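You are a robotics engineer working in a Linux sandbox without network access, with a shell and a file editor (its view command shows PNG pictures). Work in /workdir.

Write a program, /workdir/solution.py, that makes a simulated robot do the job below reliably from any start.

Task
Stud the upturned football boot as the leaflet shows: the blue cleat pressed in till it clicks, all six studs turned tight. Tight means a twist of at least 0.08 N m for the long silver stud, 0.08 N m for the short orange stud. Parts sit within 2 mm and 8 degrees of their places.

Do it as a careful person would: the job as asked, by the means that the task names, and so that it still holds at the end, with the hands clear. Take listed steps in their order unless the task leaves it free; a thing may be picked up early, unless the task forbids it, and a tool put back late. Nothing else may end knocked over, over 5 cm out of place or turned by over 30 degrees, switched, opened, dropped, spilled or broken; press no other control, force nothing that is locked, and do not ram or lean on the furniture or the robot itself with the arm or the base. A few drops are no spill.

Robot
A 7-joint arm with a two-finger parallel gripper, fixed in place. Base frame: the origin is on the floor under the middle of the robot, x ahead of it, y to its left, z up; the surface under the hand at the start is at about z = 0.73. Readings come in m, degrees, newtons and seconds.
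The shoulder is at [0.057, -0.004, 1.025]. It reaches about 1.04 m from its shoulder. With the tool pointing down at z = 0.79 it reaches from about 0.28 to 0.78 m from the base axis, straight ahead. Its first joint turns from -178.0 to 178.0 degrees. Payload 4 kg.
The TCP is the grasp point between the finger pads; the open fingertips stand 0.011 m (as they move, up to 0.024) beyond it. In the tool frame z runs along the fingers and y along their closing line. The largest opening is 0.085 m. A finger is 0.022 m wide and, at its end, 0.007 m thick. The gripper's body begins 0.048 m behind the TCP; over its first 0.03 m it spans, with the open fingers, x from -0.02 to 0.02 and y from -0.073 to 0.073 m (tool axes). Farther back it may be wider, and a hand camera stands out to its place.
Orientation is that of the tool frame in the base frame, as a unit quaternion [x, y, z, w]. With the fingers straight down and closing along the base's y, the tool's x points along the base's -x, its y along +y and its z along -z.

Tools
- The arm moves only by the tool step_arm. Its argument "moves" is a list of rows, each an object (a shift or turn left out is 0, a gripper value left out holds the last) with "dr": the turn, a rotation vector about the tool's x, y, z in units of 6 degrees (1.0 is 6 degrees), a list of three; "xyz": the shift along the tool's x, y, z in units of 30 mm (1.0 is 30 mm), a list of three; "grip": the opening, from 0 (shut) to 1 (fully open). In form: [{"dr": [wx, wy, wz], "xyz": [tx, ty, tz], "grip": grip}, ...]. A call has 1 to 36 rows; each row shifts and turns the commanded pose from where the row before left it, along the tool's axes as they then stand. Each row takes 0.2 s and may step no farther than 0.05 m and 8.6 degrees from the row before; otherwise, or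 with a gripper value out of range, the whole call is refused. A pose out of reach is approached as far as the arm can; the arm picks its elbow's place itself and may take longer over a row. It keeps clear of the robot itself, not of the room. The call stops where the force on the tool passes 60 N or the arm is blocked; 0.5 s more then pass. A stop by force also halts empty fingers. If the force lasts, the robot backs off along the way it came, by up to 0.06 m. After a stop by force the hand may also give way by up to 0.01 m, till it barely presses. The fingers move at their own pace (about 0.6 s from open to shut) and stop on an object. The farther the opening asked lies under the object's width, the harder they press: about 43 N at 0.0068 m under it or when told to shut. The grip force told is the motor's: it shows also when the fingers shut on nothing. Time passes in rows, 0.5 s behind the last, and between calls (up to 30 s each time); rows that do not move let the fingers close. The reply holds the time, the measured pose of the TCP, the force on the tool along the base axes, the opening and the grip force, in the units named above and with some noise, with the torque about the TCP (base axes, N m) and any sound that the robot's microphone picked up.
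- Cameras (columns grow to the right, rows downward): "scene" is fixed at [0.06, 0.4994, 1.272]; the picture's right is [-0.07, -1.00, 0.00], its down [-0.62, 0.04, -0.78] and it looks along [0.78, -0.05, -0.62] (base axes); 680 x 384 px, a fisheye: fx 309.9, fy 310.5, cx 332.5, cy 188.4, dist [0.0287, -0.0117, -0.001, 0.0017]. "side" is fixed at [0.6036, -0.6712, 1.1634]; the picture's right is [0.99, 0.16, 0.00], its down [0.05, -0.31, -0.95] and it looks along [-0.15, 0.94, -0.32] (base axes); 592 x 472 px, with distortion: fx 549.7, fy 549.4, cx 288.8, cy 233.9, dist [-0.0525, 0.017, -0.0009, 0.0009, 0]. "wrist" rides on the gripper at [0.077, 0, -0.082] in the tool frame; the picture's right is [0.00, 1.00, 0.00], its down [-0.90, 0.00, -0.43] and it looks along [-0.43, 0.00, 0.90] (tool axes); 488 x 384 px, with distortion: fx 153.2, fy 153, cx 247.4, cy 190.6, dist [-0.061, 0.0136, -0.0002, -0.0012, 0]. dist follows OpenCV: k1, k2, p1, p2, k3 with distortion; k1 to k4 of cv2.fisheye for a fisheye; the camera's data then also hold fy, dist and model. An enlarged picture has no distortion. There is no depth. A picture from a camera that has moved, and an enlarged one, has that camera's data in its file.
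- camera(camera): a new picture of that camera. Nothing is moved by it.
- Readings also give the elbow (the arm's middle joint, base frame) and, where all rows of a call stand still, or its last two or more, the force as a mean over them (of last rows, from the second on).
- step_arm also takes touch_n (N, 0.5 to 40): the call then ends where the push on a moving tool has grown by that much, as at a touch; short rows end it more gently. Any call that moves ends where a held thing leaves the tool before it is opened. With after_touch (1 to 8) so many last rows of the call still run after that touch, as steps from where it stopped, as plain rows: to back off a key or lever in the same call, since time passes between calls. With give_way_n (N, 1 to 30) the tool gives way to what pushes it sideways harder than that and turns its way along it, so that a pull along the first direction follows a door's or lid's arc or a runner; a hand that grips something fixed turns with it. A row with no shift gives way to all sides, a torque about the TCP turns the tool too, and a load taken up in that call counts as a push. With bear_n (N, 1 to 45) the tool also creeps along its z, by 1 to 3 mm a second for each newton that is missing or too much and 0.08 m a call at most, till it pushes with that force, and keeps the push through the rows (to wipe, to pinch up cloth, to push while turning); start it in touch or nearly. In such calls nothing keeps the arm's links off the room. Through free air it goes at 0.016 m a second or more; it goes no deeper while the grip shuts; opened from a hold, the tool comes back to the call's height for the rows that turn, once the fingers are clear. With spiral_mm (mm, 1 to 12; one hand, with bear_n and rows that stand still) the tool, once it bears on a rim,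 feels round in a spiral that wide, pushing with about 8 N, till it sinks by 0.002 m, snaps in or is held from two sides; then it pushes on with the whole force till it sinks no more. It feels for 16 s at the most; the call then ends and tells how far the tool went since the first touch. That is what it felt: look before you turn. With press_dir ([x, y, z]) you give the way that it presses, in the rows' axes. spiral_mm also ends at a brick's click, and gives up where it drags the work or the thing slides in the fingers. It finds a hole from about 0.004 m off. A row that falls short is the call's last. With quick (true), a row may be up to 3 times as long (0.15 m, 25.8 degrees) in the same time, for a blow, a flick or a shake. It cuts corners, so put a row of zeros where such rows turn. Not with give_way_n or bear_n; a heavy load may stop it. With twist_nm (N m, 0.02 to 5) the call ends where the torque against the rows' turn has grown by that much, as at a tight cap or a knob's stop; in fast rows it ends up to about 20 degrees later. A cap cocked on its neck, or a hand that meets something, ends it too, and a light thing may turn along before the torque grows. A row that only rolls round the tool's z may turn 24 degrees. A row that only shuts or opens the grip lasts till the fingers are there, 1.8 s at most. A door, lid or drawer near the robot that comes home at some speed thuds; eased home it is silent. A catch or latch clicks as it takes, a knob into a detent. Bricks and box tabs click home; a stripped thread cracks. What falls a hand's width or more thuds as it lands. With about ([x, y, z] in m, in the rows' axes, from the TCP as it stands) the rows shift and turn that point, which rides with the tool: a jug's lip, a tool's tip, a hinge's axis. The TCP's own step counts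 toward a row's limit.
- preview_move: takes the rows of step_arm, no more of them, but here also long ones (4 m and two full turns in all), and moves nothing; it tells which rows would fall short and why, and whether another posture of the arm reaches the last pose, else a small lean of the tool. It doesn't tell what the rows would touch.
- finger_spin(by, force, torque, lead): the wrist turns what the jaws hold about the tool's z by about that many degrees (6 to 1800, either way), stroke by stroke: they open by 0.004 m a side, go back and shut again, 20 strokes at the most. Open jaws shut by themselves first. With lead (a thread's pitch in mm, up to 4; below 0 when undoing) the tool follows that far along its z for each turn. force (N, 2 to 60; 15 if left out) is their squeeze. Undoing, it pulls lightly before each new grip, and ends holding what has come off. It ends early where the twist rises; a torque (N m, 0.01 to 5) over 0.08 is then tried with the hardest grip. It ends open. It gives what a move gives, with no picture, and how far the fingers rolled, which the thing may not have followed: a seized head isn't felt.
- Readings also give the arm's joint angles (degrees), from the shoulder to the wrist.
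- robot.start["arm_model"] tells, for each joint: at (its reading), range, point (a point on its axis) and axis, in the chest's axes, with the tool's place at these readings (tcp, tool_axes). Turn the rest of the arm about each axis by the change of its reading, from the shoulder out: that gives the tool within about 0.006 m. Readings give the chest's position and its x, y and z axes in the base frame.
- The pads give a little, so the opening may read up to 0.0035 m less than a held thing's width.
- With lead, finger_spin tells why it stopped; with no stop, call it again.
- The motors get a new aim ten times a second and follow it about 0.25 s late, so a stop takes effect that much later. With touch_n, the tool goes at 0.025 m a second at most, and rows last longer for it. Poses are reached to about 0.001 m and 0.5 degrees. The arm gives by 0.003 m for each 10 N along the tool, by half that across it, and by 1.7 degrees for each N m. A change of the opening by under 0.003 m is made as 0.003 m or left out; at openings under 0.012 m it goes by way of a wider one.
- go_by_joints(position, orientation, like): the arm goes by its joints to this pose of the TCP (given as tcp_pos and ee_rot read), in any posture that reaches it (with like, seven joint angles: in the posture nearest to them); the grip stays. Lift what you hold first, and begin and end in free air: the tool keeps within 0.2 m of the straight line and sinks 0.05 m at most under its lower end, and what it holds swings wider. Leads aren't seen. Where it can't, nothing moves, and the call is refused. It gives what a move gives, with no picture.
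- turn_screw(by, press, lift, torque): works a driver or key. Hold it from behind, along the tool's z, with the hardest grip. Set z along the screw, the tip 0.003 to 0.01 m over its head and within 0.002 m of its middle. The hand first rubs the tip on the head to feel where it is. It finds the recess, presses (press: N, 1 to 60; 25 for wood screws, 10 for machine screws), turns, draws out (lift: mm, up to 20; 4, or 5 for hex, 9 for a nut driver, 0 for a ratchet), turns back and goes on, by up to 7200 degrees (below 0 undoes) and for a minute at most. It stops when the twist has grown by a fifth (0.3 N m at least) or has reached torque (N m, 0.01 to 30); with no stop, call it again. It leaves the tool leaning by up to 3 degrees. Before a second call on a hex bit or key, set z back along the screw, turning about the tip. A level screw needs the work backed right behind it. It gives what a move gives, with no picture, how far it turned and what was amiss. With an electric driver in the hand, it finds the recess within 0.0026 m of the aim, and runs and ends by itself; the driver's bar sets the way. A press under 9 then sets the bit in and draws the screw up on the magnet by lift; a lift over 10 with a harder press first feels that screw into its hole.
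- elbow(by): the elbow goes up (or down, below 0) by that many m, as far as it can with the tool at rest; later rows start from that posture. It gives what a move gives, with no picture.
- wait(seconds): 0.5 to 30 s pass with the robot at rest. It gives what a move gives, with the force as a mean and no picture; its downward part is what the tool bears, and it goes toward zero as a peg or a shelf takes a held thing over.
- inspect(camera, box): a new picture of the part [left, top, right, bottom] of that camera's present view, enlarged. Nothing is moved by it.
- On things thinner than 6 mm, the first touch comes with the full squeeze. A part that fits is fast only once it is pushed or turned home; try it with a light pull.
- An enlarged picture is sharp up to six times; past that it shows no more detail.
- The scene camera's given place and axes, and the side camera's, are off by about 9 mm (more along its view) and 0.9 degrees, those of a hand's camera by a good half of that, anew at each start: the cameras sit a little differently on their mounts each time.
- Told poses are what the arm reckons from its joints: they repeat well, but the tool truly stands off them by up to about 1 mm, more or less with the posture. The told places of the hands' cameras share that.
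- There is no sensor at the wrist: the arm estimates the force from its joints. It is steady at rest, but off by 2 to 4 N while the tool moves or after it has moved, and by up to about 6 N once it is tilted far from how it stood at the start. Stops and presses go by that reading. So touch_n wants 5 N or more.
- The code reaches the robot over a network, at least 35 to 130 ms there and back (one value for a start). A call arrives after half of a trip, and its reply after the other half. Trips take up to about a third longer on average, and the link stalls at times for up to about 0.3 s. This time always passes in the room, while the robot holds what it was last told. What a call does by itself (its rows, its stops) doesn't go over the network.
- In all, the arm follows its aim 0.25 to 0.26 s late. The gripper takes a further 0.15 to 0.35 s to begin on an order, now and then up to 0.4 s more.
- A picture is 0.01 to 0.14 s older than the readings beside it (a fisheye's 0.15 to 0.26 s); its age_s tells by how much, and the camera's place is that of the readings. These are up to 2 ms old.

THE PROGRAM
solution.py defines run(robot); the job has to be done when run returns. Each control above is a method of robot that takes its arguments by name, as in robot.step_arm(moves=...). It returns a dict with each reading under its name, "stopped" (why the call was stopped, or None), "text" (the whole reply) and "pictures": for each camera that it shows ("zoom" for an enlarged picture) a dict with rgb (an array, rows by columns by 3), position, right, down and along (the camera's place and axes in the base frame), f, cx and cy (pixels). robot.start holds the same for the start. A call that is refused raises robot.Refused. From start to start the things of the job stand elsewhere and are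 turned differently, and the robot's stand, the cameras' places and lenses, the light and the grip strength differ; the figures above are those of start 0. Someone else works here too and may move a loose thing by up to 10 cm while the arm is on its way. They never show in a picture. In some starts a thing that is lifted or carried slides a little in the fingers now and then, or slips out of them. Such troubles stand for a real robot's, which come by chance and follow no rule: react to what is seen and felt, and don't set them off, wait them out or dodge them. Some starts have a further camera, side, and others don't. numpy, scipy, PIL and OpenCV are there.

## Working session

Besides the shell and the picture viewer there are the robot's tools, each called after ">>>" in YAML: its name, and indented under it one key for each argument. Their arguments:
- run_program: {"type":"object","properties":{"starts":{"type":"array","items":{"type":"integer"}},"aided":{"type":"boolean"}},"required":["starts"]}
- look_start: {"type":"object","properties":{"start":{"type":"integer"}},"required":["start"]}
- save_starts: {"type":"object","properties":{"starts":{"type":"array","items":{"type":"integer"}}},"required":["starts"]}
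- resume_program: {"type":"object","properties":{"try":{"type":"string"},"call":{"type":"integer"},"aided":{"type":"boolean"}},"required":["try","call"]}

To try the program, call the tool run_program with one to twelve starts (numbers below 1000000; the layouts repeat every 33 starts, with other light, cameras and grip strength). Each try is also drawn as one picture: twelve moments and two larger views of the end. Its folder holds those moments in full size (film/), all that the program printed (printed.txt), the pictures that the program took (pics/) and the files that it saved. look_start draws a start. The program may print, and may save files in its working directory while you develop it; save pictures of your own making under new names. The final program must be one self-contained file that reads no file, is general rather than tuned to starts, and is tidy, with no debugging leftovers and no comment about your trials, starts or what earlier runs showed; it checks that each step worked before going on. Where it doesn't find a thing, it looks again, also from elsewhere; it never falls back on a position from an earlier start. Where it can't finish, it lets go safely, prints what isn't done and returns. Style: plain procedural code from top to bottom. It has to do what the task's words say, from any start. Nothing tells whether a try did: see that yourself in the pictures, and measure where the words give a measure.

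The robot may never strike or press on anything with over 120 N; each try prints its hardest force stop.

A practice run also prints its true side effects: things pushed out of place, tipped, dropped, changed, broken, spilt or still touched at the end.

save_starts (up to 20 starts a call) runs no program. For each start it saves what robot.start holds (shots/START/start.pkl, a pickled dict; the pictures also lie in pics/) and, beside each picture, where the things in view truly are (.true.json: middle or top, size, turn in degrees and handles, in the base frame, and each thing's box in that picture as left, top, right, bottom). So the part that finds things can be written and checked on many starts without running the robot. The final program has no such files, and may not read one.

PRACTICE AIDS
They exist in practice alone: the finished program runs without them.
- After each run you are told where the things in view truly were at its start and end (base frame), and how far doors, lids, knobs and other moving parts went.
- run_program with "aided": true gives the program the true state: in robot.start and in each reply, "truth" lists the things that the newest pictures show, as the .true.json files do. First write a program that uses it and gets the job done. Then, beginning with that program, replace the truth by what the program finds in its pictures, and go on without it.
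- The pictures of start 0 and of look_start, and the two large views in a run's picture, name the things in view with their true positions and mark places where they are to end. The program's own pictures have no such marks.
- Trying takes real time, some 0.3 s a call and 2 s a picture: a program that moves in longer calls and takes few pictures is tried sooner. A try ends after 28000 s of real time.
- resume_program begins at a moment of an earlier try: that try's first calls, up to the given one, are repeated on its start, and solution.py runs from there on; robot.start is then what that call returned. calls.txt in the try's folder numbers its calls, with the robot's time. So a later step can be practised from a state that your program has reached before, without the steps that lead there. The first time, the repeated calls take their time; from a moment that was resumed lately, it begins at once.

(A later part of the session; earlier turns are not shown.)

```bash
cd /workdir && ls && ls src dev runs && wc -l src/* && cat src/a_head.py
```

```text
dev
mont.py
pics
runs
shots
solution.py
src
start0
v
dev:
dbg.py
geo.pkl
geo.py
geo2.py
geo3.py
geo4.pkl
geo4.py
kin0.py
lib0.py
man0.py
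r1.py
t1.py
t2.py
t3.py
t4.py
t5.py
t6.py
t7.py
t8.py

runs:
003_start0
004_start0
005_start0
006_start0
007_start0
008_start0
009_start0
010_start0
011_start0
012_start0
012_start16
012_start2

src:
a_head.py
b_arm.py
c_eye.py
   93 src/a_head.py
  221 src/b_arm.py
  198 src/c_eye.py
  512 total
"""Studs an upturned football boot: the cleat, then the heel studs, then the forefoot studs.

The parts lie loose on the bench. Each is first stood up in the wooden rack, then taken from above
and fitted. Only the hand's camera is used; its mount is measured on the holes of rack and sole.
Lengths are in m and angles in degrees. A pose is a 4 x 4 matrix in the base frame; a pose of the
hand has its origin midway between the ends of the nearly shut fingers.
"""
from itertools import combinations, permutations, product
from types import SimpleNamespace

import cv2
import numpy as np
from scipy.optimize import least_squares
from scipy.spatial import ConvexHull
from scipy.spatial.transform import Rotation

MM = 0.001
X, Y, Z = np.eye(3)
BENCH_Z = 0.73
FULL_OPENING = 0.085
FINGER_END = 0.0243

# The rack's frame: on its top, x towards the slot, y towards the boot.
RACK_HEIGHT = 0.016
RACK_HOLES = np.array([[-0.138 + 0.046 * k, 0, 0] for k in range(6)])
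RACK_SLOT = np.array([0.138, 0, 0])
RACK_HOLE_RADIUS = 0.0031

# The boot's frame: on the sole, x towards the toe. The first two sockets are the heel's.
SOLE_HEIGHT = 0.133
SOCKETS = np.array([[-92.7, 21.5, 0], [-92.7, -21.5, 0], [26.65, 29.9, 0], [26.65, -28.1, 0],
                    [92.9, 20.4, 0], [92.9, -26.6, 0]]) * MM
SOLE_SLOT = np.array([58.4, -0.9, 0]) * MM
SOCKET_RADIUS = 0.00275
PLATE_HEIGHT = 0.010

S = SimpleNamespace()


# ---------------------------------------------------------------- poses

def unit(vector):
    return vector / np.maximum(np.linalg.norm(vector, axis=-1, keepdims=True), 1e-12)


def turn(axis, degrees):
    return cv2.Rodrigues(np.asarray(axis, float) * np.radians(degrees))[0]


def pose(rotation=np.eye(3), place=(0, 0, 0)):
    result = np.eye(4)
    result[:3, :3], result[:3, 3] = rotation, place
    return result


def shifted(frame, by):
    return pose(frame[:3, :3], frame[:3, 3] + by)


def outward(frame, points):
    """Points given in a frame, as seen from outside it."""
    return np.asarray(points) @ frame[:3, :3].T + frame[:3, 3]


def inward(frame, points):
    return (np.asarray(points) - frame[:3, 3]) @ frame[:3, :3]


def bearing(vector):
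    return np.degrees(np.arctan2(vector[1], vector[0]))


def wrapped(degrees, period=360):
    return (degrees + period / 2) % period - period / 2


def angle(a, b):
    return np.degrees(np.arccos(np.clip(unit(a) @ unit(b), -1, 1)))


def turn_between(a, b):
    """The rotation vector from pose a to pose b, in the axes of a."""
    return Rotation.from_matrix(a[:3, :3].T @ b[:3, :3]).as_rotvec(degrees=True)


def blend(a, b, share):
    return pose(a[:3, :3] @ turn(turn_between(a, b), share), a[:3, 3] + share * (b[:3, 3] - a[:3, 3]))


def pointing(heading, pitch=0):
    """Fingers down, the camera's side towards heading; pitch swings the fingertips that way."""
    return turn(Z, heading) @ np.diag([1.0, -1, -1]) @ turn(Y, pitch)
```

```bash
cd /workdir && cat src/b_arm.py
```

```text
# ---------------------------------------------------------------- kinematics

def forward(joints):
    """The hand's pose and each joint's point and axis."""
    frame, points, axes = S.arm.chest, [], []
    for point, axis, change in zip(S.arm.points, S.arm.axes, joints - S.arm.at):
        points.append(outward(frame, point))
        axes.append(frame[:3, :3] @ axis)
        rotation = turn(axis, change)
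        frame = frame @ pose(rotation, point - rotation @ point)
    return frame @ S.arm.hand, np.array(points), np.array(axes)


def solve_joints(goal, joints):
    """Joint angles for a pose, from a first guess, with the elbow kept up; None if out of reach."""
    stiffness = np.array([0.01, 0.01, 1, 0.01, 0.06, 0.01, 0.01])
    eased = np.array([0, 0, 1, 0, 1, 0, 0])
    for step in range(30):
        hand, points, axes = forward(joints)
        miss = np.r_[goal[:3, 3] - hand[:3, 3], 0.3 * hand[:3, :3] @ np.radians(turn_between(hand, goal))]
        if step > 12 and np.linalg.norm(miss) < 0.0003:
            return joints
        jacobian = np.c_[np.cross(axes, hand[:3, 3] - points), 0.3 * axes].T * np.pi / 180
        give = jacobian.T / stiffness[:, None]
        relax = -0.4 * eased * joints * (step < 12)
        change = relax + give @ np.linalg.solve(jacobian @ give + 1e-7 * np.eye(6), miss - jacobian @ relax)
        joints = np.clip(joints + change * min(1, 25 / (np.abs(change).max() + 1e-9)), *S.arm.limits)
    return None


def posture(goal):
    """An elbow-up posture for a pose that keeps the arm's links off the room, or None."""
    wrist = goal[:3, 3] - S.arm.hand_length * goal[:3, 2] - S.arm.shoulder
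    if np.hypot(*wrist[:2]) < 0.16 or np.linalg.norm(wrist) > 0.735:
        return None
    roll = wrapped(bearing(np.cross(Z, goal[:3, 1])) - bearing(wrist))
    for bend in (50, -40) if goal[:3, 2] @ unit(wrist * (X + Y)) < 0.7 else (-40, 50):
        joints = solve_joints(goal, np.array([bearing(wrist), 40, 0, 90, 0, bend, roll]))
        if joints is not None and abs(joints[2]) < 55 and abs(joints[4]) < 120 and arm_room(joints) > 0:
            return joints
    return None


# ---------------------------------------------------------------- room

def block(frame, xs, ys, zs):
    """A box given by its spans in a frame, in mm: its own frame and half sizes."""
    spans = np.array([xs, ys, zs]) * MM
    return frame @ pose(place=spans.mean(1)), np.ptp(spans, axis=1) / 2


def furniture():
    """Boxes round what stands on and behind the bench."""
    rack, boot = S.rack, S.boot
    bench = shifted(rack, -RACK_HEIGHT * Z)
    return [
        block(bench, (-660, 800), (-61, 280), (-60, 0)),
        block(rack, (-162, 162), (-17.5, 17.5), (-30, 0)),
        block(boot, (-135, 135), (-55, 55), (-150, -123)),                          # the stand's plate
        block(boot, (-134, 20), (-42, 42), (-123, 0)),                              # heel and last
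        block(boot, (0, 110), (-52, 52), (-75, 0)),                                 # forefoot
        block(boot, (100, 134), (-40, 36), (-55, 0)),                               # toe
        block(boot, (-40, -22), (-46, 53), (-123, 5)),                              # strap
        block(bench, (-900, 900), (265, 400), (-60, 900)),                          # wall
        block(bench @ pose(turn(X, -30), [0, 0.05, 0]), (-650, -185), (0, 45), (0, 315)),   # leaflet
        block(bench, (258, 322), (5, 150), (-20, 28)),                              # block of heel tips
        block(bench, (345, 600), (5, 265), (-20, 175)),                             # shoes on their stand
        block(bench, (-1200, -650), (-90, 280), (-700, 1200)),                      # shelves
    ]


def gaps(points, boxes):
    """Each point's distance from the nearest box; below 0 inside one."""
    nearest = np.full(len(points), 1.0)
    for frame, half in boxes:
        out = np.abs(inward(frame, points)) - half
        nearest = np.minimum(nearest, np.linalg.norm(np.maximum(out, 0), axis=1) + np.minimum(out.max(1), 0))
    return nearest


def lattice(xs, ys, zs, pitch):
    """Points that fill a box given in mm."""
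    ticks = [np.linspace(a, b, int(np.ceil((b - a) / pitch)) + 1) for a, b in (xs, ys, zs)]
    return np.array(list(product(*ticks))) * MM


def hand_shape(opening):
    """Points on the hand at an opening, and the room that each wants round it."""
    key = round(opening / MM)
    if key not in S.hand_shapes:
        y = key / 2
        end = np.sqrt(57.5 ** 2 - (y - 5.5) ** 2) - 57.4
        finger = [(lattice((-11, 11), (y, y + 7), (end - 18, 0), 4), 0.5),
                  (lattice((-7, 7), (y + 7, y + 12), (end - 20, end - 4), 5), 0.5),
                  (lattice((-11, 11), (y, y + 14), (end - 38, end - 18), 8), 2),
                  (lattice((-19, 19), (y, y + 32), (end - 58, end - 38), 12), 3),
                  (lattice((-20, 20), (0, 24 + 0.6 * y), (-125, -58), 14), 4),
                  (lattice((-9, 9), (30, 50 + 0.55 * y), (-80, -58), 14), 4),
                  (lattice((-14, 14), (30, 61 + 0.3 * y), (-115, -80), 14), 4)]
        ring = np.array([turn(Z, a) @ X for a in range(0, 360, 20)])
        pieces = finger + [(points * [1, -1, 1], room) for points, room in finger] + [
            (np.vstack([(ring * (39 if z > -160 else 46) + z * Z) * MM for z in range(-118, -300, -18)]), 6),
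            (lattice((-58, -30), (-17, 17), (-145, -100), 15), 6),                  # box opposite the camera
            (lattice((66, 104), (-15, 15), (-138, -98), 15), 10),                   # camera
            (lattice((40, 66), (-8, 8), (-150, -120), 15), 6),                      # its bracket
            (lattice((40, 82), (-46, 46), (-192, -162), 16), 6)]                    # housing on the wrist
        S.hand_shapes[key] = (np.vstack([points for points, _ in pieces]),
                              np.concatenate([np.full(len(points), room * MM) for points, room in pieces]))
    return S.hand_shapes[key]


def hand_room(hand, opening, boxes):
    points, wanted = hand_shape(opening)
    return (gaps(outward(hand, points), boxes) - wanted).min()


def arm_room(joints):
    points = forward(joints)[1]
    spine = np.vstack([np.linspace(points[a], points[b], 8) for a, b in ((1, 3), (3, 5), (5, 6))])
    return gaps(spine, S.boxes).min() - 0.062


def obstacles(but=None):
    """The furniture and all parts on the bench or the boot, but for one."""
    return S.boxes + [block(part.pose, *PART_SPANS[part.kind]) for part in S.parts + S.fitted if part is not but]


# ---------------------------------------------------------------- moving

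def note(reply):
    """Takes the readings over from a reply."""
    S.hand = pose(Rotation.from_quat(reply["ee_rot"]).as_matrix(), reply["tcp_pos"]) @ pose(place=FINGER_END * Z)
    S.joints, S.width, S.squeeze = np.array(reply["joint angles"]), reply["width"], reply["finger_force"]
    if reply["stopped"] or np.linalg.norm(S.hand[:3, 3] - S.aim[:3, 3]) > 0.02:
        S.aim = S.hand
    return reply


def rest():
    return note(S.robot.step_arm(moves=[{}]))


def grip(opening):
    return note(S.robot.step_arm(moves=[{"grip": float(opening / FULL_OPENING)}]))


def slide(goal, stride=0.015, **options):
    """Moves the hand along a straight line."""
    count = int(np.clip(np.ceil(max(np.linalg.norm(goal[:3, 3] - S.aim[:3, 3]) / stride,
                                    np.linalg.norm(turn_between(S.aim, goal)) / 8)), 1, 36))
    way = [blend(S.aim, goal, k / count) @ pose(place=-FINGER_END * Z) for k in range(count + 1)]
    rows = [{"xyz": (inward(a, b[:3, 3]) / 0.03).tolist(), "dr": (turn_between(a, b) / 6).tolist()}
            for a, b in zip(way, way[1:])]
    reply = S.robot.step_arm(moves=rows, **options)
    S.aim = goal
    return note(reply)


def swing(goal, joints):
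    """Moves the arm by its joints."""
    reply = S.robot.go_by_joints(position=outward(goal, -FINGER_END * Z).tolist(), like=joints.tolist(),
                                 orientation=Rotation.from_matrix(goal[:3, :3]).as_quat().tolist())
    S.aim = goal
    return note(reply)


def swing_is_clear(first, last, boxes):
    """Whether the way between two postures is free, and keeps a carried part over the bench."""
    for joints in np.linspace(first, last, int(np.abs((last - first) * [3, 3, 2, 3, 1, 2, 1]).max() / 5) + 3)[1:]:
        hand = forward(joints)[0]
        if hand_room(hand, S.width, boxes) < 0.002 or arm_room(joints) < 0:
            return False
        if S.held is not None:
            place = (hand @ S.held.pose)[:3, 3]
            if gaps([place], boxes)[0] < 0.019 or inward(S.rack, place)[1] < min(
                    -0.025, inward(S.rack, forward(first)[0][:3, 3])[1] - 0.015):
                return False
    return True


def route(goal):
    """The lowest free way to a pose, as a list of poses with their postures, or None."""
    last, boxes = posture(goal), obstacles()
    if last is None or hand_room(goal, S.width, boxes) < 0.002:
        return None
    for level, front in ((0, None), (0.07, None), (0.07, 0.04), (0.12, 0.04), (0.18, None), (0.18, 0.04),
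                         (0.24, 0.04), (0.32, 0.02)):
        ends = []
        for end in (S.aim, goal):
            back = 0 if front is None else max(0, inward(S.rack, end[:3, 3])[1] - front)
            ends.append(shifted(end, max(0, BENCH_Z + level - end[2, 3]) * Z - back * S.rack[:3, 1]))
        for legs in (1, 2, 3):
            stops = [blend(*ends, k / legs) for k in range(legs + 1)]
            stops = [stop for stop in stops if not any(np.allclose(stop, end, atol=0.004) for end in (S.aim, goal))]
            way, joints = [], S.joints
            for stop in stops + [goal]:
                following = last if stop is goal else posture(stop)
                if following is None or not swing_is_clear(joints, following, boxes):
                    break
                way.append((stop, following))
                joints = following
            else:
                return way
    return None


def travel(goal):
    """Goes to a pose round the obstacles; tells whether it got there."""
    way = route(goal)
    if way is None:
        return False
    for stop, joints in way:
        try:
            reply = swing(stop, joints)
        except S.robot.Refused:
            reply = slide(stop, 0.03)
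        if reply["stopped"]:
            return False
    return True
```

```bash
cd /workdir && cat src/c_eye.py dev/dbg.py dev/r1.py
```

```text
# ---------------------------------------------------------------- pictures

def told_frame(picture):
    axes = np.array([picture["right"], picture["down"], picture["along"]]).T
    return pose(Rotation.from_matrix(axes).as_matrix(), picture["position"])


def enlarge(pixel, times):
    """An enlarged picture of the hand camera's view round a pixel."""
    size = np.array(S.lens["rgb"].shape[1::-1])
    half = size / times / 2
    pixel = np.clip(pixel, half, size - half)
    picture = S.robot.inspect(camera="wrist", box=np.r_[pixel - half, pixel + half].tolist())["pictures"]["zoom"]
    return SimpleNamespace(rgb=np.asarray(picture["rgb"], np.float32), told=told_frame(picture), f=picture["f"],
                           centre=np.array([picture["cx"], picture["cy"]]) - 0.5, hand=S.hand, width=S.width)


def look(point, times=6):
    """An enlarged picture round a point of the room."""
    lens = S.lens
    matrix = np.array([[lens["f"], 0, lens["cx"]], [0, lens.get("fy", lens["f"]), lens["cy"]], [0, 0, 1]])
    ray = inward(S.hand @ S.mount @ S.mount_error, point)
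    pixel = cv2.projectPoints(ray[None], np.zeros(3), np.zeros(3), matrix, np.array(lens.get("dist", np.zeros(5))))[0]
    return enlarge(pixel.ravel(), times)


def eye(view):
    return view.told @ S.mount_error


def project(view, points):
    rays = inward(eye(view), points)
    return rays[..., :2] / np.maximum(rays[..., 2:], 0.01) * view.f * S.focal_error + view.centre


def on_level(view, pixels, z):
    """Where the rays through pixels meet the level z."""
    flat = (np.asarray(pixels) - view.centre) / (view.f * S.focal_error)
    camera = eye(view)
    rays = np.concatenate([flat, np.ones_like(flat[..., :1])], -1) @ camera[:3, :3].T
    return camera[:3, 3] + rays * (z - camera[2, 3]) / np.minimum(rays[..., 2:], -0.05)


def sample(image, pixels, border=cv2.BORDER_REPLICATE):
    return cv2.remap(image, np.clip(pixels, -9999, 9999).astype(np.float32), None, cv2.INTER_LINEAR, borderMode=border)


def in_picture(view, pixels, rim=3):
    return np.all((pixels > rim) & (pixels < np.array(view.rgb.shape[1::-1]) - 1 - rim), axis=-1)


def viewpoint(point, heading, pitch, distance, above=0):
    """The hand's pose that has a point at a distance from the camera, by an angle above its axis."""
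    camera = pose(pointing(heading, pitch)) @ S.mount @ S.mount_error
    return pose(pointing(heading, pitch), point - outward(camera, distance * turn(X, above) @ Z))


# ---------------------------------------------------------------- rack, boot and the camera's mount

def dark_spots(view, middle, reach, radius, pitch):
    """Middles of the round dark holes in a level square round a point, the clearest first."""
    rim = int(round(1.55 * radius / pitch))
    ticks = np.arange(-int(reach / pitch) - rim, int(reach / pitch) + rim + 1) * pitch
    places = middle + ticks[None, :, None] * X + ticks[:, None, None] * Y
    pixels = project(view, places)
    flat = sample(np.ascontiguousarray(view.rgb[..., 0]), pixels)
    disc = np.clip(np.hypot(*np.mgrid[-rim:rim + 1, -rim:rim + 1]) - radius / pitch + 0.5, 0, 1).astype(np.float32)
    likeness = cv2.matchTemplate(flat, disc, cv2.TM_CCOEFF_NORMED)
    inside, around = (cv2.matchTemplate(flat, mask / mask.sum(), cv2.TM_CCORR) for mask in (1 - disc, disc))
    seen = cv2.erode(in_picture(view, pixels).astype(np.uint8), np.ones_like(disc, np.uint8))[rim:-rim, rim:-rim]
    peaks = ((likeness == cv2.dilate(likeness, np.ones_like(disc, np.uint8))) & (likeness > 0.76)
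             & (inside < 0.75 * around) & (around > 30) & (seen > 0))
    spots = []
    for row, column in sorted(np.argwhere(peaks[1:-1, 1:-1]) + 1, key=lambda at: -likeness[tuple(at)]):
        lines = np.array([likeness[row, column - 1:column + 2], likeness[row - 1:row + 2, column]])
        offset = (lines[:, 2] - lines[:, 0]) / (2 * lines @ [-1, 2, -1] + 1e-9)
        spots.append(places[row + rim, column + rim] + np.r_[offset, 0] * pitch)
    return spots


def hole_near(view, place, radius, reach=0.004):
    spots = dark_spots(view, place, reach, radius, 0.0002)
    return spots[0] if spots else None


def match_holes(spots, pattern):
    """The level frame in which all holes of a pattern fall on spots, or None."""
    spots, best, least = np.reshape(spots, (-1, 3)), None, 0.0035
    span = pattern[-1] - pattern[0]
    scales = np.linalg.norm(spots[:, None] - spots, axis=2) / np.linalg.norm(span)
    for first, last in np.argwhere(np.abs(scales - 1) < 0.07):
        rotation = turn(Z, bearing(spots[last] - spots[first]) - bearing(span))
        holes = spots[first] + scales[first, last] * (pattern - pattern[0]) @ rotation.T
        miss = np.linalg.norm(holes[:, None] - spots, axis=2).min(1)
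        if np.sort(miss)[-1] < least:
            best, least = pose(rotation, holes.mean(0) - rotation @ pattern.mean(0)), np.sort(miss)[-1]
    return best


def find_boot():
    """Searches the bench from above, from several places if need be, for the six sockets of the sole."""
    slide(shifted(S.aim, max(0, BENCH_Z + 0.38 - S.aim[2, 3]) * Z), 0.03)
    first = np.clip(bearing(S.hand[:3, 3] - S.arm.shoulder), -30, 30)
    size = np.array(S.lens["rgb"].shape[1::-1])
    for heading, reach in ((first, 0.36), (0, 0.42), (-45, 0.40), (45, 0.40), (-20, 0.46), (20, 0.46)):
        goal = pose(pointing(heading, 30), S.arm.shoulder * (X + Y) + reach * turn(Z, heading) @ X + (BENCH_Z + 0.38) * Z)
        try:
            swing(goal, posture(goal))
        except S.robot.Refused:
            continue
        spots = []
        for tile in product((0.5, 0.3, 0.7, 0.12, 0.88), (0.3, 0.5, 0.12)):
            view = enlarge(size * tile, 3.5)
            middle = on_level(view, size / 2, BENCH_Z + SOLE_HEIGHT)
            for radius in (SOCKET_RADIUS, 0.004):
                spots += dark_spots(view, middle, 0.3, radius, 0.0008)[:40]
            boot = match_holes(spots, SOCKETS)
            if boot is not None:
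                return boot
    return None


def fit_mount(views, reach):
    """Fits the camera's mount and the places of rack and boot to the holes in the pictures.

    Tells how many holes of the rack and of the boot agree with the fit.
    """
    found = []
    for view, (index, (frame, holes, radius)) in product(views, enumerate(
            ((S.rack, RACK_HOLES, RACK_HOLE_RADIUS), (S.boot, SOCKETS, SOCKET_RADIUS)))):
        for hole in holes[in_picture(view, project(view, outward(frame, holes)))]:
            spot = hole_near(view, outward(frame, hole), radius, reach)
            if spot is not None:
                found.append((view, index, hole, project(view, spot), np.linalg.norm(spot - eye(view)[:3, 3]) / view.f))
    if not found:
        return 0, 0

    def misses(values):
        S.mount_error, S.focal_error = pose(turn(values[3:6], 1), values[:3] * MM), 1 + values[6] / 100
        S.rack, S.boot = frames = [pose(turn(Z, v[3]), v[:3] * MM) for v in (values[7:11], values[11:])]
        seen = [(project(view, outward(frames[index], hole)) - pixel) * scale / MM
                for view, index, hole, pixel, scale in found]
        expected = [(S.rack[2, 3] - BENCH_Z - RACK_HEIGHT) / 0.02,
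                    (S.boot[2, 3] - S.rack[2, 3] - SOLE_HEIGHT + RACK_HEIGHT) / 0.005]
        return np.concatenate(seen + [values[:7] / [20, 20, 20, 2, 2, 2, 1], expected])

    start = np.r_[S.mount_error[:3, 3] / MM, turn_between(pose(), S.mount_error), 100 * (S.focal_error - 1),
                  S.rack[:3, 3] / MM, bearing(S.rack[:3, 0]), S.boot[:3, 3] / MM, bearing(S.boot[:3, 0])]
    left = misses(least_squares(misses, start, loss="soft_l1", f_scale=0.5, max_nfev=60).x)
    agree = np.linalg.norm(left[:2 * len(found)].reshape(-1, 2), axis=1) < 1
    return np.bincount([entry[1] for entry in found], agree, 2)


def measure_bench():
    """Finds boot and rack, and measures them and the camera's mount from several sides."""
    S.boot = find_boot()
    if S.boot is None:
        raise RuntimeError("the boot was not found")
    S.rack = S.boot @ pose(place=[0, -0.158, RACK_HEIGHT - SOLE_HEIGHT])
    fixed, views = S.boxes, []
    for x, y, heading, pitch, distance in ((0, 0.07, 90, 25, 0.38), (0, 0.06, 0, 20, 0.37), (-0.02, 0.05, -75, 5, 0.36),
                                           (-0.05, 0, -60, 0, 0.2), (0, 0, 20, 15, 0.19), (0.05, 0, 110, 25, 0.2),
                                           (0.06, 0, 60, 60, 0.2)):
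        S.boxes = fixed + furniture()
        middle = outward(S.rack, [x, y, 0])
        if not travel(viewpoint(middle, bearing(S.rack[:3, 0]) + heading, pitch, distance, 5)):
            continue
        rest()
        if y > 0:
            views += [look(outward(frame, [along, 0, 0]), times) for frame, along, times in (
                (S.rack, -0.09, 5), (S.rack, 0.05, 5), (S.boot, -0.09, 5), (S.boot, 0.06, 4))]
        else:
            views.append(look(middle, 2.6))
        fit_mount(views, 0.016)
    counts = fit_mount(views, 0.003)
    S.boxes = fixed + furniture()
    if min(counts) < 8:
        raise RuntimeError("the holes of the rack and the boot could not be measured")


def set_up(robot):
    start = robot.start
    model = start["arm_model"]
    vars(S).clear()
    S.robot, S.aim, S.held, S.parts, S.fitted, S.hand_shapes = robot, pose(), None, [], [], {}
    note(start)
    S.lens = start["pictures"]["wrist"]
    S.mount, S.mount_error, S.focal_error = np.linalg.inv(S.hand) @ told_frame(S.lens), pose(), 1.0
    S.arm = SimpleNamespace(
        chest=pose(np.array(start["chest axes"]).T, start["chest position"]), at=np.array(model["at"]),
        points=np.array(model["point"]), axes=unit(np.array(model["axis"])),
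        limits=(np.array(model["range"]) + [4, -4]).T,
        hand=pose(np.array(model["tool_axes"]).T, model["tcp"]) @ pose(place=FINGER_END * Z))
    S.arm.shoulder = outward(S.arm.chest, S.arm.points[0] * (X + Y) + S.arm.points[1] * Z)
    S.arm.hand_length = np.linalg.norm(S.arm.hand[:3, 3] - S.arm.points[5])
    S.boxes = []


import pickle, time
np.set_printoptions(precision=2,suppress=True,linewidth=220)
LOG=[]; T0=time.time(); CLOCK=[0]
def P(*a): print('[%4.0f|%4.0f]'%(time.time()-T0,CLOCK[0]),*a,flush=True)
def wrap(name,after):
    f=globals()[name]
    def g(*a,**k):
        r=f(*a,**k); after(r,*a,**k); return r
    globals()[name]=g
def _enl(v,*a):
    v.id=len(LOG); LOG.append(dict(vars(v),rgb=v.rgb.astype(np.uint8),t=CLOCK[0]))
wrap('enlarge',_enl)
def extra(r):
    return ' | '.join(l for l in r['text'].split('\n') if not l.startswith(('time_s','tcp_pos','ee_rot','wrist_','width','finger_f','joint','elbow','chest','mean force')))
def _note(r,*a):
    CLOCK[0]=r['time_s']
    if extra(r): P('   >',extra(r),'F',r['wrist_force'])
wrap('note',_note)
def dump():
    pickle.dump(dict(views=LOG,S={k:v for k,v in vars(S).items() if k not in('robot','hand_shapes')}),open('log.pkl','wb'))
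PART_SPANS={}
wrap('fit_mount',lambda r,*a:P('fit',r,S.mount_error[:3,3]/MM,turn_between(pose(),S.mount_error),round(S.focal_error,4),'rack',S.rack[:3,3]/MM,round(bearing(S.rack[:3,0]),2),'boot',inward(S.rack,S.boot[:3,3])/MM,round(bearing(S.boot[:3,0]),2)))
wrap('swing',lambda r,g,j:P('swing',j.round(),(S.joints-j).round(),(S.hand-g)[:3,3]/MM))
wrap('travel',lambda r,*a:r or P('NO WAY'))
wrap('find_boot',lambda r:P('boot',len(LOG)))
def run(robot):
    set_up(robot)
    try:
        measure_bench()
        truth={}
        for x in (-.15,0,.15):
            m=outward(S.rack,[x,.03,-.016])
            if not travel(viewpoint(m,bearing(S.rack[:3,0])+60,15,.32,10)): continue
            rest(); look(m,3); LOG[-1]['tag']='survey'
            for t in robot.camera(camera='wrist')['truth']: truth[tuple(t['centre'])]=t
        for c in ('scene','side'):
            for t in robot.camera(camera=c)['truth']: truth[tuple(t['centre'])]=t
        S.truth=list(truth.values())
        grip(.04)
        for t in sorted(S.truth,key=lambda t:-inward(S.rack,t['centre'])[0]):
            if 'stud' in t['name'] or 'cleat' in t['name']:
                for d,h,p in product((.17,.2,.24),(60,30,90,0),(25,35)):
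                    g=viewpoint(np.array(t['centre']),bearing(S.rack[:3,0])+h,p,d)
                    if hand_room(g,.04,S.boxes)>.004 and travel(g):
                        rest(); look(t['centre']); LOG[-1].update(tag='part',truth=t); break
        P('done')
    finally: dump()
```

```bash
cd /workdir && ls -la --time-style=full-iso runs/012_start0 runs/012_start2 runs/012_start16 | head -60; cat runs/012_start2/printed.txt | cut -c1-220 | head -80; cat mont.py
```

```text
runs/012_start0:
total 16212
drwxr-xr-x  4 agent agent     4096 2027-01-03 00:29:49.321801957 +0000 .
drwxr-xr-x 14 agent agent     4096 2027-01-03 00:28:29.709805533 +0000 ..
-rw-r--r--  1 agent agent     1274 1970-01-01 00:00:00.000000000 +0000 calls.txt
drwxr-xr-x  2 agent agent     4096 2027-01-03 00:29:49.305801958 +0000 film
-rw-r--r--  1 agent agent  1307917 1970-01-01 00:00:00.000000000 +0000 film.png
-rw-r--r--  1 agent agent 15234897 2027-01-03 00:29:42.449802266 +0000 log.pkl
drwxr-xr-x  2 agent agent     4096 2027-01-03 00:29:42.431574180 +0000 pics
-rw-r--r--  1 agent agent     3098 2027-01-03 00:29:42.437802267 +0000 printed.txt
-rw-r--r--  1 agent agent    25723 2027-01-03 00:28:28.338442051 +0000 solution.py

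runs/012_start16:
total 18520
drwxr-xr-x  4 agent agent     4096 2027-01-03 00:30:04.869801259 +0000 .
drwxr-xr-x 14 agent agent     4096 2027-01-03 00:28:29.709805533 +0000 ..
-rw-r--r--  1 agent agent     1340 1970-01-01 00:00:00.000000000 +0000 calls.txt
drwxr-xr-x  2 agent agent     4096 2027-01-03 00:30:04.853801260 +0000 film
-rw-r--r--  1 agent agent  1413416 1970-01-01 00:00:00.000000000 +0000 film.png
-rw-r--r--  1 agent agent 17490686 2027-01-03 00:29:50.677801897 +0000 log.pkl
drwxr-xr-x  2 agent agent     4096 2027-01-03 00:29:50.661130165 +0000 pics
-rw-r--r--  1 agent agent     2761 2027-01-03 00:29:50.669801897 +0000 printed.txt
-rw-r--r--  1 agent agent    25723 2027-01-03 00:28:29.167475222 +0000 solution.py

runs/012_start2:
total 27520
drwxr-xr-x  4 agent agent     4096 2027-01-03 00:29:58.417801549 +0000 .
drwxr-xr-x 14 agent agent     4096 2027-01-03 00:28:29.709805533 +0000 ..
-rw-r--r--  1 agent agent     1674 1970-01-01 00:00:00.000000000 +0000 calls.txt
drwxr-xr-x  2 agent agent     4096 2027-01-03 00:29:58.401801550 +0000 film
-rw-r--r--  1 agent agent  1046422 1970-01-01 00:00:00.000000000 +0000 film.png
-rw-r--r--  1 agent agent 27077945 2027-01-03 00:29:42.725802254 +0000 log.pkl
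drwxr-xr-x  2 agent agent     4096 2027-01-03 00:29:42.700011424 +0000 pics
-rw-r--r--  1 agent agent     2963 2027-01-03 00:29:42.709802254 +0000 printed.txt
-rw-r--r--  1 agent agent    25723 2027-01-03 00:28:29.717718365 +0000 solution.py
[   4|   9] swing [  6. -17.   0. 112.  -0.  55.   0.] [-2. -0. -1.  0. -1. -0.  1.] [ 0.24 -0.2  -0.  ]
[  13|  14] swing [ -0.  -8.   0. 106.  -0.  52.   0.] [ 2. -0.  2.  0.  0. -0. -0.] [ 0.4  -0.59  0.08]
[  17|  14] boot 22
[  20|  19] swing [-47.  21.  -1.  91. -22.  52.  57.] [ 1. -0.  1.  0. -0. -0.  0.] [-0.02 -0.84  0.03]
[  22|  20] fit [7. 6.] [-0.01 -0.03  3.24] [0.07 0.48 0.  ] 1.0003 rack [ 492.36 -323.64  749.24] -90.06 boot [  0.22 157.81 117.03] -90.09
[  25|  28] swing [-19.  32.   1.  72.  20.  71. -76.] [ 1.  0.  1. -0. -0.  0.  0.] [ 0.31 -0.13 -0.47]
[  27|  29] fit [12. 11.] [1.09 4.88 3.56] [-0.12  0.43 -0.03] 1.0003 rack [ 486.17 -324.35  749.23] -90.03 boot [  0.31 158.14 116.54] -90.08
[  30|  33] swing [ -33.   37.    0.   61.    4.   86. -132.] [ 1. -0.  1.  0. -1. -0.  1.] [ 0.15 -0.44 -0.12]
[  32|  34] fit [19. 14.] [0.84 4.73 4.88] [-0.14  0.41  0.43] 1.0013 rack [ 486.2  -323.66  747.58] -90.52 boot [  0.28 158.18 116.71] -90.54
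[  34|  37] swing [ -33.   38.   -0.   89.   -0.   53. -118.] [ 1. -0.  2.  0. -1.  0.  1.] [-0.82 -0.04 -0.02]
[  35|  37] fit [23. 14.] [0.85 5.19 5.43] [-0.05  0.43  0.04] 1.0008 rack [ 486.32 -324.15  747.17] -90.12 boot [  0.13 158.06 116.87] -90.12
[  37|  42] swing [-29.  34.   1. 103.  17.  32. -54.] [-1. -0. -1.  0.  1. -0. -1.] [-0.05  0.04 -0.06]
[  38|  42] fit [26. 14.] [0.64 5.26 4.89] [-0.04  0.47 -0.1 ] 1.0014 rack [ 486.31 -324.33  747.49] -89.99 boot [  0.08 158.09 116.9 ] -89.96
[  43|  52] swing [-60.  41.  -2.  92. -33.  47. 102.] [-1.  0. -1. -0.  2. -0. -1.] [0.1  0.65 0.18]
[  45|  52] fit [29. 14.] [0.5  5.12 4.98] [-0.06  0.5  -0.2 ] 1.0014 rack [ 486.36 -324.47  747.5 ] -89.88 boot [  0.06 158.08 116.8 ] -89.85
[  45|  52] NO WAY
[  45|  52] fit [29. 14.] [0.5  5.11 4.99] [-0.06  0.5  -0.21] 1.0014 rack [ 486.36 -324.47  747.5 ] -89.88 boot [  0.06 158.08 116.8 ] -89.85
[  49|  60] swing [-17.  15.   0. 109.   5.  41. -15.] [ 1. -0.  1.  0. -0. -0.  0.] [ 0.05  0.11 -0.12]
[  52|  63] swing [-37.  23.  -0.  97.  -2.  45.   8.] [ 2. -0.  2.  0. -1. -0.  1.] [-0.47 -0.45 -0.52]
[  54|  65] swing [-50.  36.  -0.  75.  -6.  55.  22.] [ 1. -0.  2.  0. -1. -0.  1.] [ 0.    0.05 -0.22]
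[  58|  70] swing [-56.  51.  -2.  79. -19.  28.  40.] [ 0.  0.  0. -1.  0.  1. -0.] [ 0.24 -0.52 -0.05]
[  60|  72] swing [-47.  45.  -2.  94. -17.  18.  30.] [-0. -0. -0.  0. -0. -0.  0.] [ 0.19  0.1  -0.05]
[  62|  74] swing [-46.  40.  -3. 105. -19.  11.  31.] [-1. -0. -1.  0.  1. -1. -1.] [-0.47  0.03  0.76]
[  64|  76] swing [-49.  36.  -5. 113. -24.   8.  38.] [-2.  0. -2.  0.  6. -1. -6.] [-0.31  0.24 -0.16]
[  67|  80] swing [-36.  31.  -2. 130.   8.  -6.  -3.] [-1.  0. -1. -0. -5.  0.  5.] [-0.39  0.17 -0.14]
[  69|  82] swing [-23.  38.   2. 111.   7.   6. -12.] [ 0. -0.  0.  0. -1. -0.  1.] [-0.1   0.35  0.1 ]
[  71|  85] swing [-11.  33.   9. 125. -10.  -2.  -2.] [ -7.  -1.  -5.  -1.  14.   2. -12.] [ 1.62 -8.74  5.71]
[  72|  86] done
import sys,cv2,numpy as np,glob,os
def mont(files,out,cols=3,scale=1.0,label=True):
    ims=[cv2.imread(f) if isinstance(f,str) else f for f in files]
    h=max(i.shape[0] for i in ims); w=max(i.shape[1] for i in ims)
    rows=(len(ims)+cols-1)//cols
    M=np.zeros((rows*h,cols*w,3),np.uint8)
    for k,i in enumerate(ims):
        M[k//cols*h:k//cols*h+i.shape[0],k%cols*w:k%cols*w+i.shape[1]]=i
        if label and isinstance(files[k],str): cv2.putText(M,os.path.basename(files[k])[:-4],(k%cols*w+4,k//cols*h+18),0,0.6,(0,255,0),2)
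    if scale!=1: M=cv2.resize(M,None,fx=scale,fy=scale,interpolation=cv2.INTER_AREA if scale<1 else cv2.INTER_CUBIC)
    cv2.imwrite(out,M)
if __name__=='__main__':
    mont(sys.argv[4:],sys.argv[1],int(sys.argv[2]),float(sys.argv[3]))
```

View /workdir/runs/012_start2/film.png

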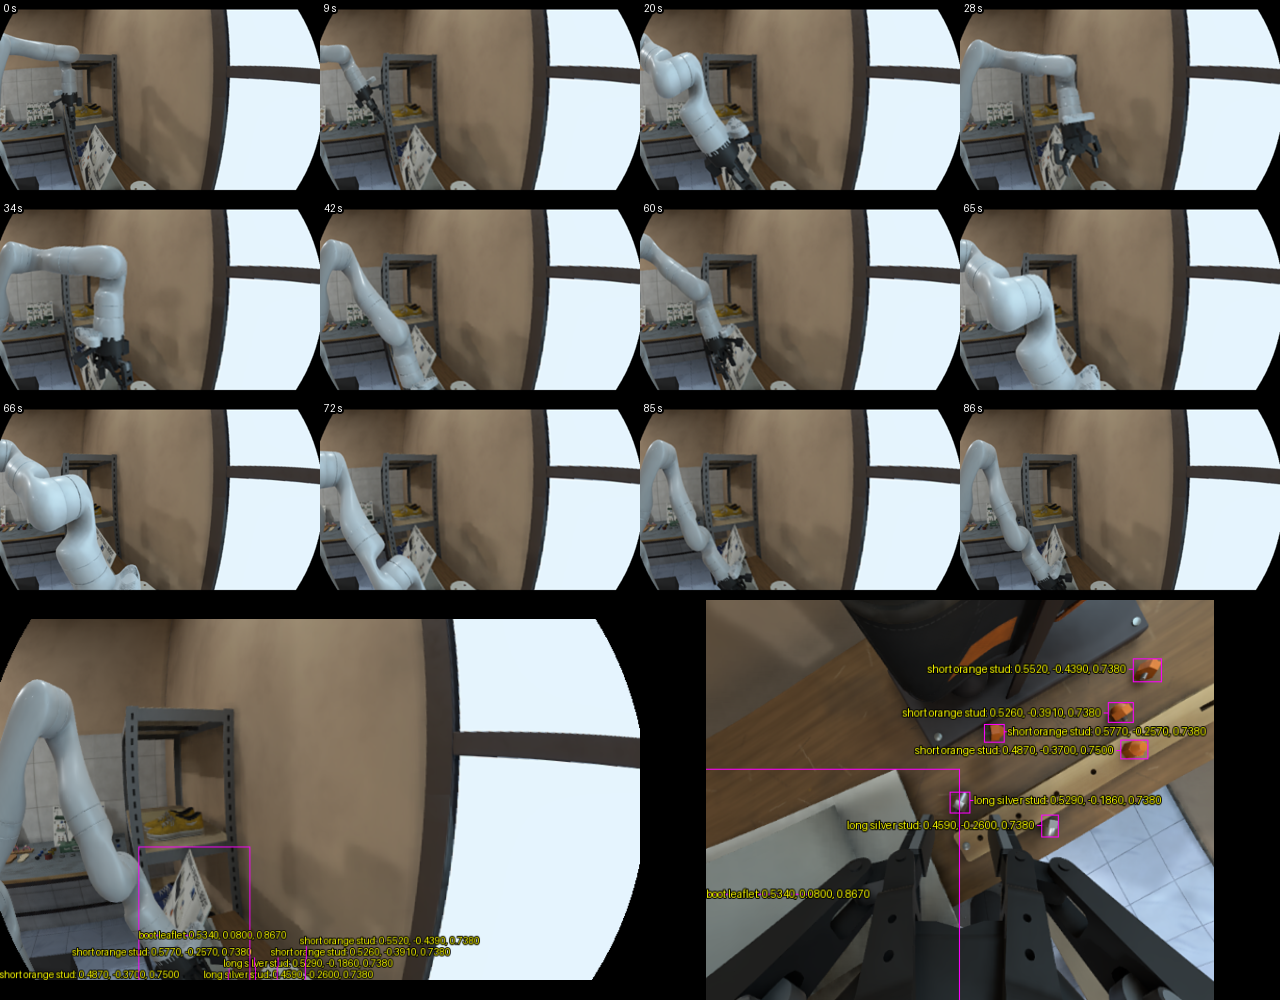

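```bash
cd /workdir && cat shots/2/pics/*wrist*.true.json | head -c 1500; echo; ls shots/2 shots/2/pics; cat dev/geo4.py | head -60
```

```text
{"time_s": 0.0, "things": [{"name": "blue centre cleat", "centre": [0.527, -0.543, 0.736], "size": [0.021, 0.012, 0.019], "yaw": 95.0, "tilt": 90, "foot_top_z": [0.73, 0.742], "box": [49, 168, 60, 174]}, {"name": "long silver stud", "centre": [0.459, -0.26, 0.738], "size": [0.016, 0.018, 0.025], "yaw": -129.0, "tilt": 92, "foot_top_z": [0.726, 0.75], "box": [131, 143, 139, 151]}, {"name": "long silver stud", "centre": [0.529, -0.186, 0.738], "size": [0.016, 0.018, 0.025], "yaw": -59.0, "tilt": 90, "foot_top_z": [0.73, 0.746]}, {"name": "short orange stud", "centre": [0.526, -0.391, 0.738], "size": [0.016, 0.018, 0.02], "yaw": 8.0, "tilt": 90, "foot_top_z": [0.73, 0.746], "box": [96, 167, 104, 174]}, {"name": "short orange stud", "centre": [0.487, -0.37, 0.75], "size": [0.016, 0.018, 0.02], "yaw": 99.0, "tilt": 0, "foot_top_z": [0.74, 0.76], "box": [93, 155, 103, 162]}, {"name": "short orange stud", "centre": [0.552, -0.439, 0.738], "size": [0.016, 0.018, 0.02], "yaw": -55.0, "tilt": 90, "foot_top_z": [0.73, 0.746], "box": [85, 176, 93, 182]}, {"name": "short orange stud", "centre": [0.577, -0.257, 0.738], "size": [0.016, 0.018, 0.02], "yaw": 56.0, "tilt": 90, "foot_top_z": [0.73, 0.746], "box": [144, 183, 151, 189]}, {"name": "boot leaflet", "centre": [0.553, 0.067, 0.863], "size": [0.42, 0.193, 0.265], "yaw": -94.0, "tilt": 0, "foot_top_z": [0.73, 0.995], "box": [127, 141, 376, 268]}, {"name": "yellow sneaker", "centre": [0.61, 0.449, 1.038], "size": [0.224, 0.084, 0.081], "
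shots/2:
pics
start.pkl

shots/2/pics:
000_scene.json
000_scene.png
000_scene.true.json
000_side.json
000_side.png
000_side.true.json
000_wrist.json
000_wrist.png
000_wrist.true.json
from geo import *
c,P=pickle.load(open('/workdir/dev/geo.pkl','rb'))
P=P[[0,1,2,3,4,5,6,13,10,11,16,17,23,24]]
L=[z for z in L+pickle.load(open('/workdir/runs/004_start0/log.pkl','rb')) if z['tag'] in('rack','boot')]
Bl=[blobs(z) for z in L]
for it,tol in enumerate((.008,.002)):
    obs=[]
    for i,z in enumerate(L):
        for u,a in Bl[i]:
            d=[np.linalg.norm(back(z,u,X[2],c)-X) for X in P]
            if min(d)<tol: obs.append((i,np.argmin(d),u))
    def f(x): return np.concatenate([(proj(L[i],x[9+3*j:12+3*j],x[:9])-u)/L[i]['f']*300 for i,j,u in obs]+[x[6:9]*[0,.1,.1]])
    s=least_squares(f,np.r_[c,P.ravel()],loss='soft_l1',f_scale=.5,x_scale='jac'); c=s.x[:9]; P=s.x[9:].reshape(-1,3)
    print(len(obs),c,np.sqrt(np.mean(s.fun**2)))
u=P[6]-P[0];u[2]=0;u/=np.linalg.norm(u); v=np.array([-u[1],u[0],0]); O=P[3].copy();O[2]=0
print(O,u); print(((P-O)@np.array([u,v,[0,0,1]]).T*1000).round(2)); print(P[11])
pickle.dump((c,P),open('/workdir/dev/geo4.pkl','wb'))
```

```bash
cd /workdir && python3 - <<'E'
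import json,glob,collections,numpy as np
for s in range(33):
    T={}
    for f in glob.glob(f'shots/{s}/pics/*.true.json'):
        j=json.load(open(f))
        for t in j['things']: T[(t['name'],tuple(t['centre']))]=t
    if s in (0,2,16):
        print(s,[k for k in j])
        for k,t in T.items():
            if 'stud' not in k[0] and 'cleat' not in k[0]: print('   ',k,t['yaw'],t['size'])
    else:
        print(s,[(k[0][:9],k[1][:2],t['yaw']) for k,t in T.items() if 'stud' not in k[0] and 'cleat' not in k[0]])
E
```

```text
0 ['time_s', 'things']
    ('boot leaflet', (0.334, 0.368, 0.863)) -45.0 [0.42, 0.193, 0.265]
1 [('boot leaf', (0.309, 0.465), -44.0)]
2 ['time_s', 'things']
    ('boot leaflet', (0.553, 0.067, 0.863)) -94.0 [0.42, 0.193, 0.265]
    ('yellow sneaker', (0.61, 0.449, 1.038)) -180.0 [0.224, 0.084, 0.081]
3 []
4 [('boot leaf', (0.38, 0.384), -45.0), ('yellow sn', (0.078, 0.643), -135.0)]
5 [('boot leaf', (0.449, 0.296), -46.0)]
6 [('boot leaf', (0.347, 0.414), -46.0), ('yellow sn', (0.043, 0.678), -135.0)]
7 []
8 []
9 [('black hee', (0.701, -0.091), 45.0), ('worn heel', (0.792, -0.167), 45.0), ('black hee', (0.747, -0.045), 45.0)]
10 []
11 [('boot leaf', (0.431, 0.437), -45.0)]
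12 []
13 []
14 [('boot leaf', (0.471, 0.509), -49.0), ('yellow sn', (0.149, 0.784), -135.0)]
15 [('boot leaf', (0.298, 0.386), -48.0)]
16 ['time_s', 'things']
    ('boot leaflet', (-0.116, 0.517, 0.863)) -2.0 [0.42, 0.193, 0.265]
17 []
18 []
19 [('worn heel', (0.493, 0.022), 0.0), ('worn heel', (0.493, -0.082), 0.0), ('black hee', (0.481, 0.14), 0.0), ('black hee', (0.547, 0.14), 0.0), ('yellow tr', (0.515, -0.23), -90.0)]
20 []
21 []
22 []
23 [('boot leaf', (0.297, 0.383), -46.0)]
24 []
25 []
26 [('boot leaf', (0.387, 0.384), -50.0)]
27 []
28 [('boot leaf', (0.559, 0.01), -90.0), ('yellow sn', (0.51, 0.399), -180.0)]
29 []
30 [('boot leaf', (0.336, 0.437), -45.0)]
31 [('boot leaf', (0.369, 0.481), -43.0)]
32 [('worn heel', (-0.128, -0.543), -90.0), ('black hee', (-0.01, -0.531), -90.0)]
```

```bash
cd /workdir && python3 mont.py v/a.png 4 0.9 shots/{0,1,2,4,5,6,11,14,15,16,23,26,28,30,31,19}/pics/000_wrist.png
```

```text
(no output)
```

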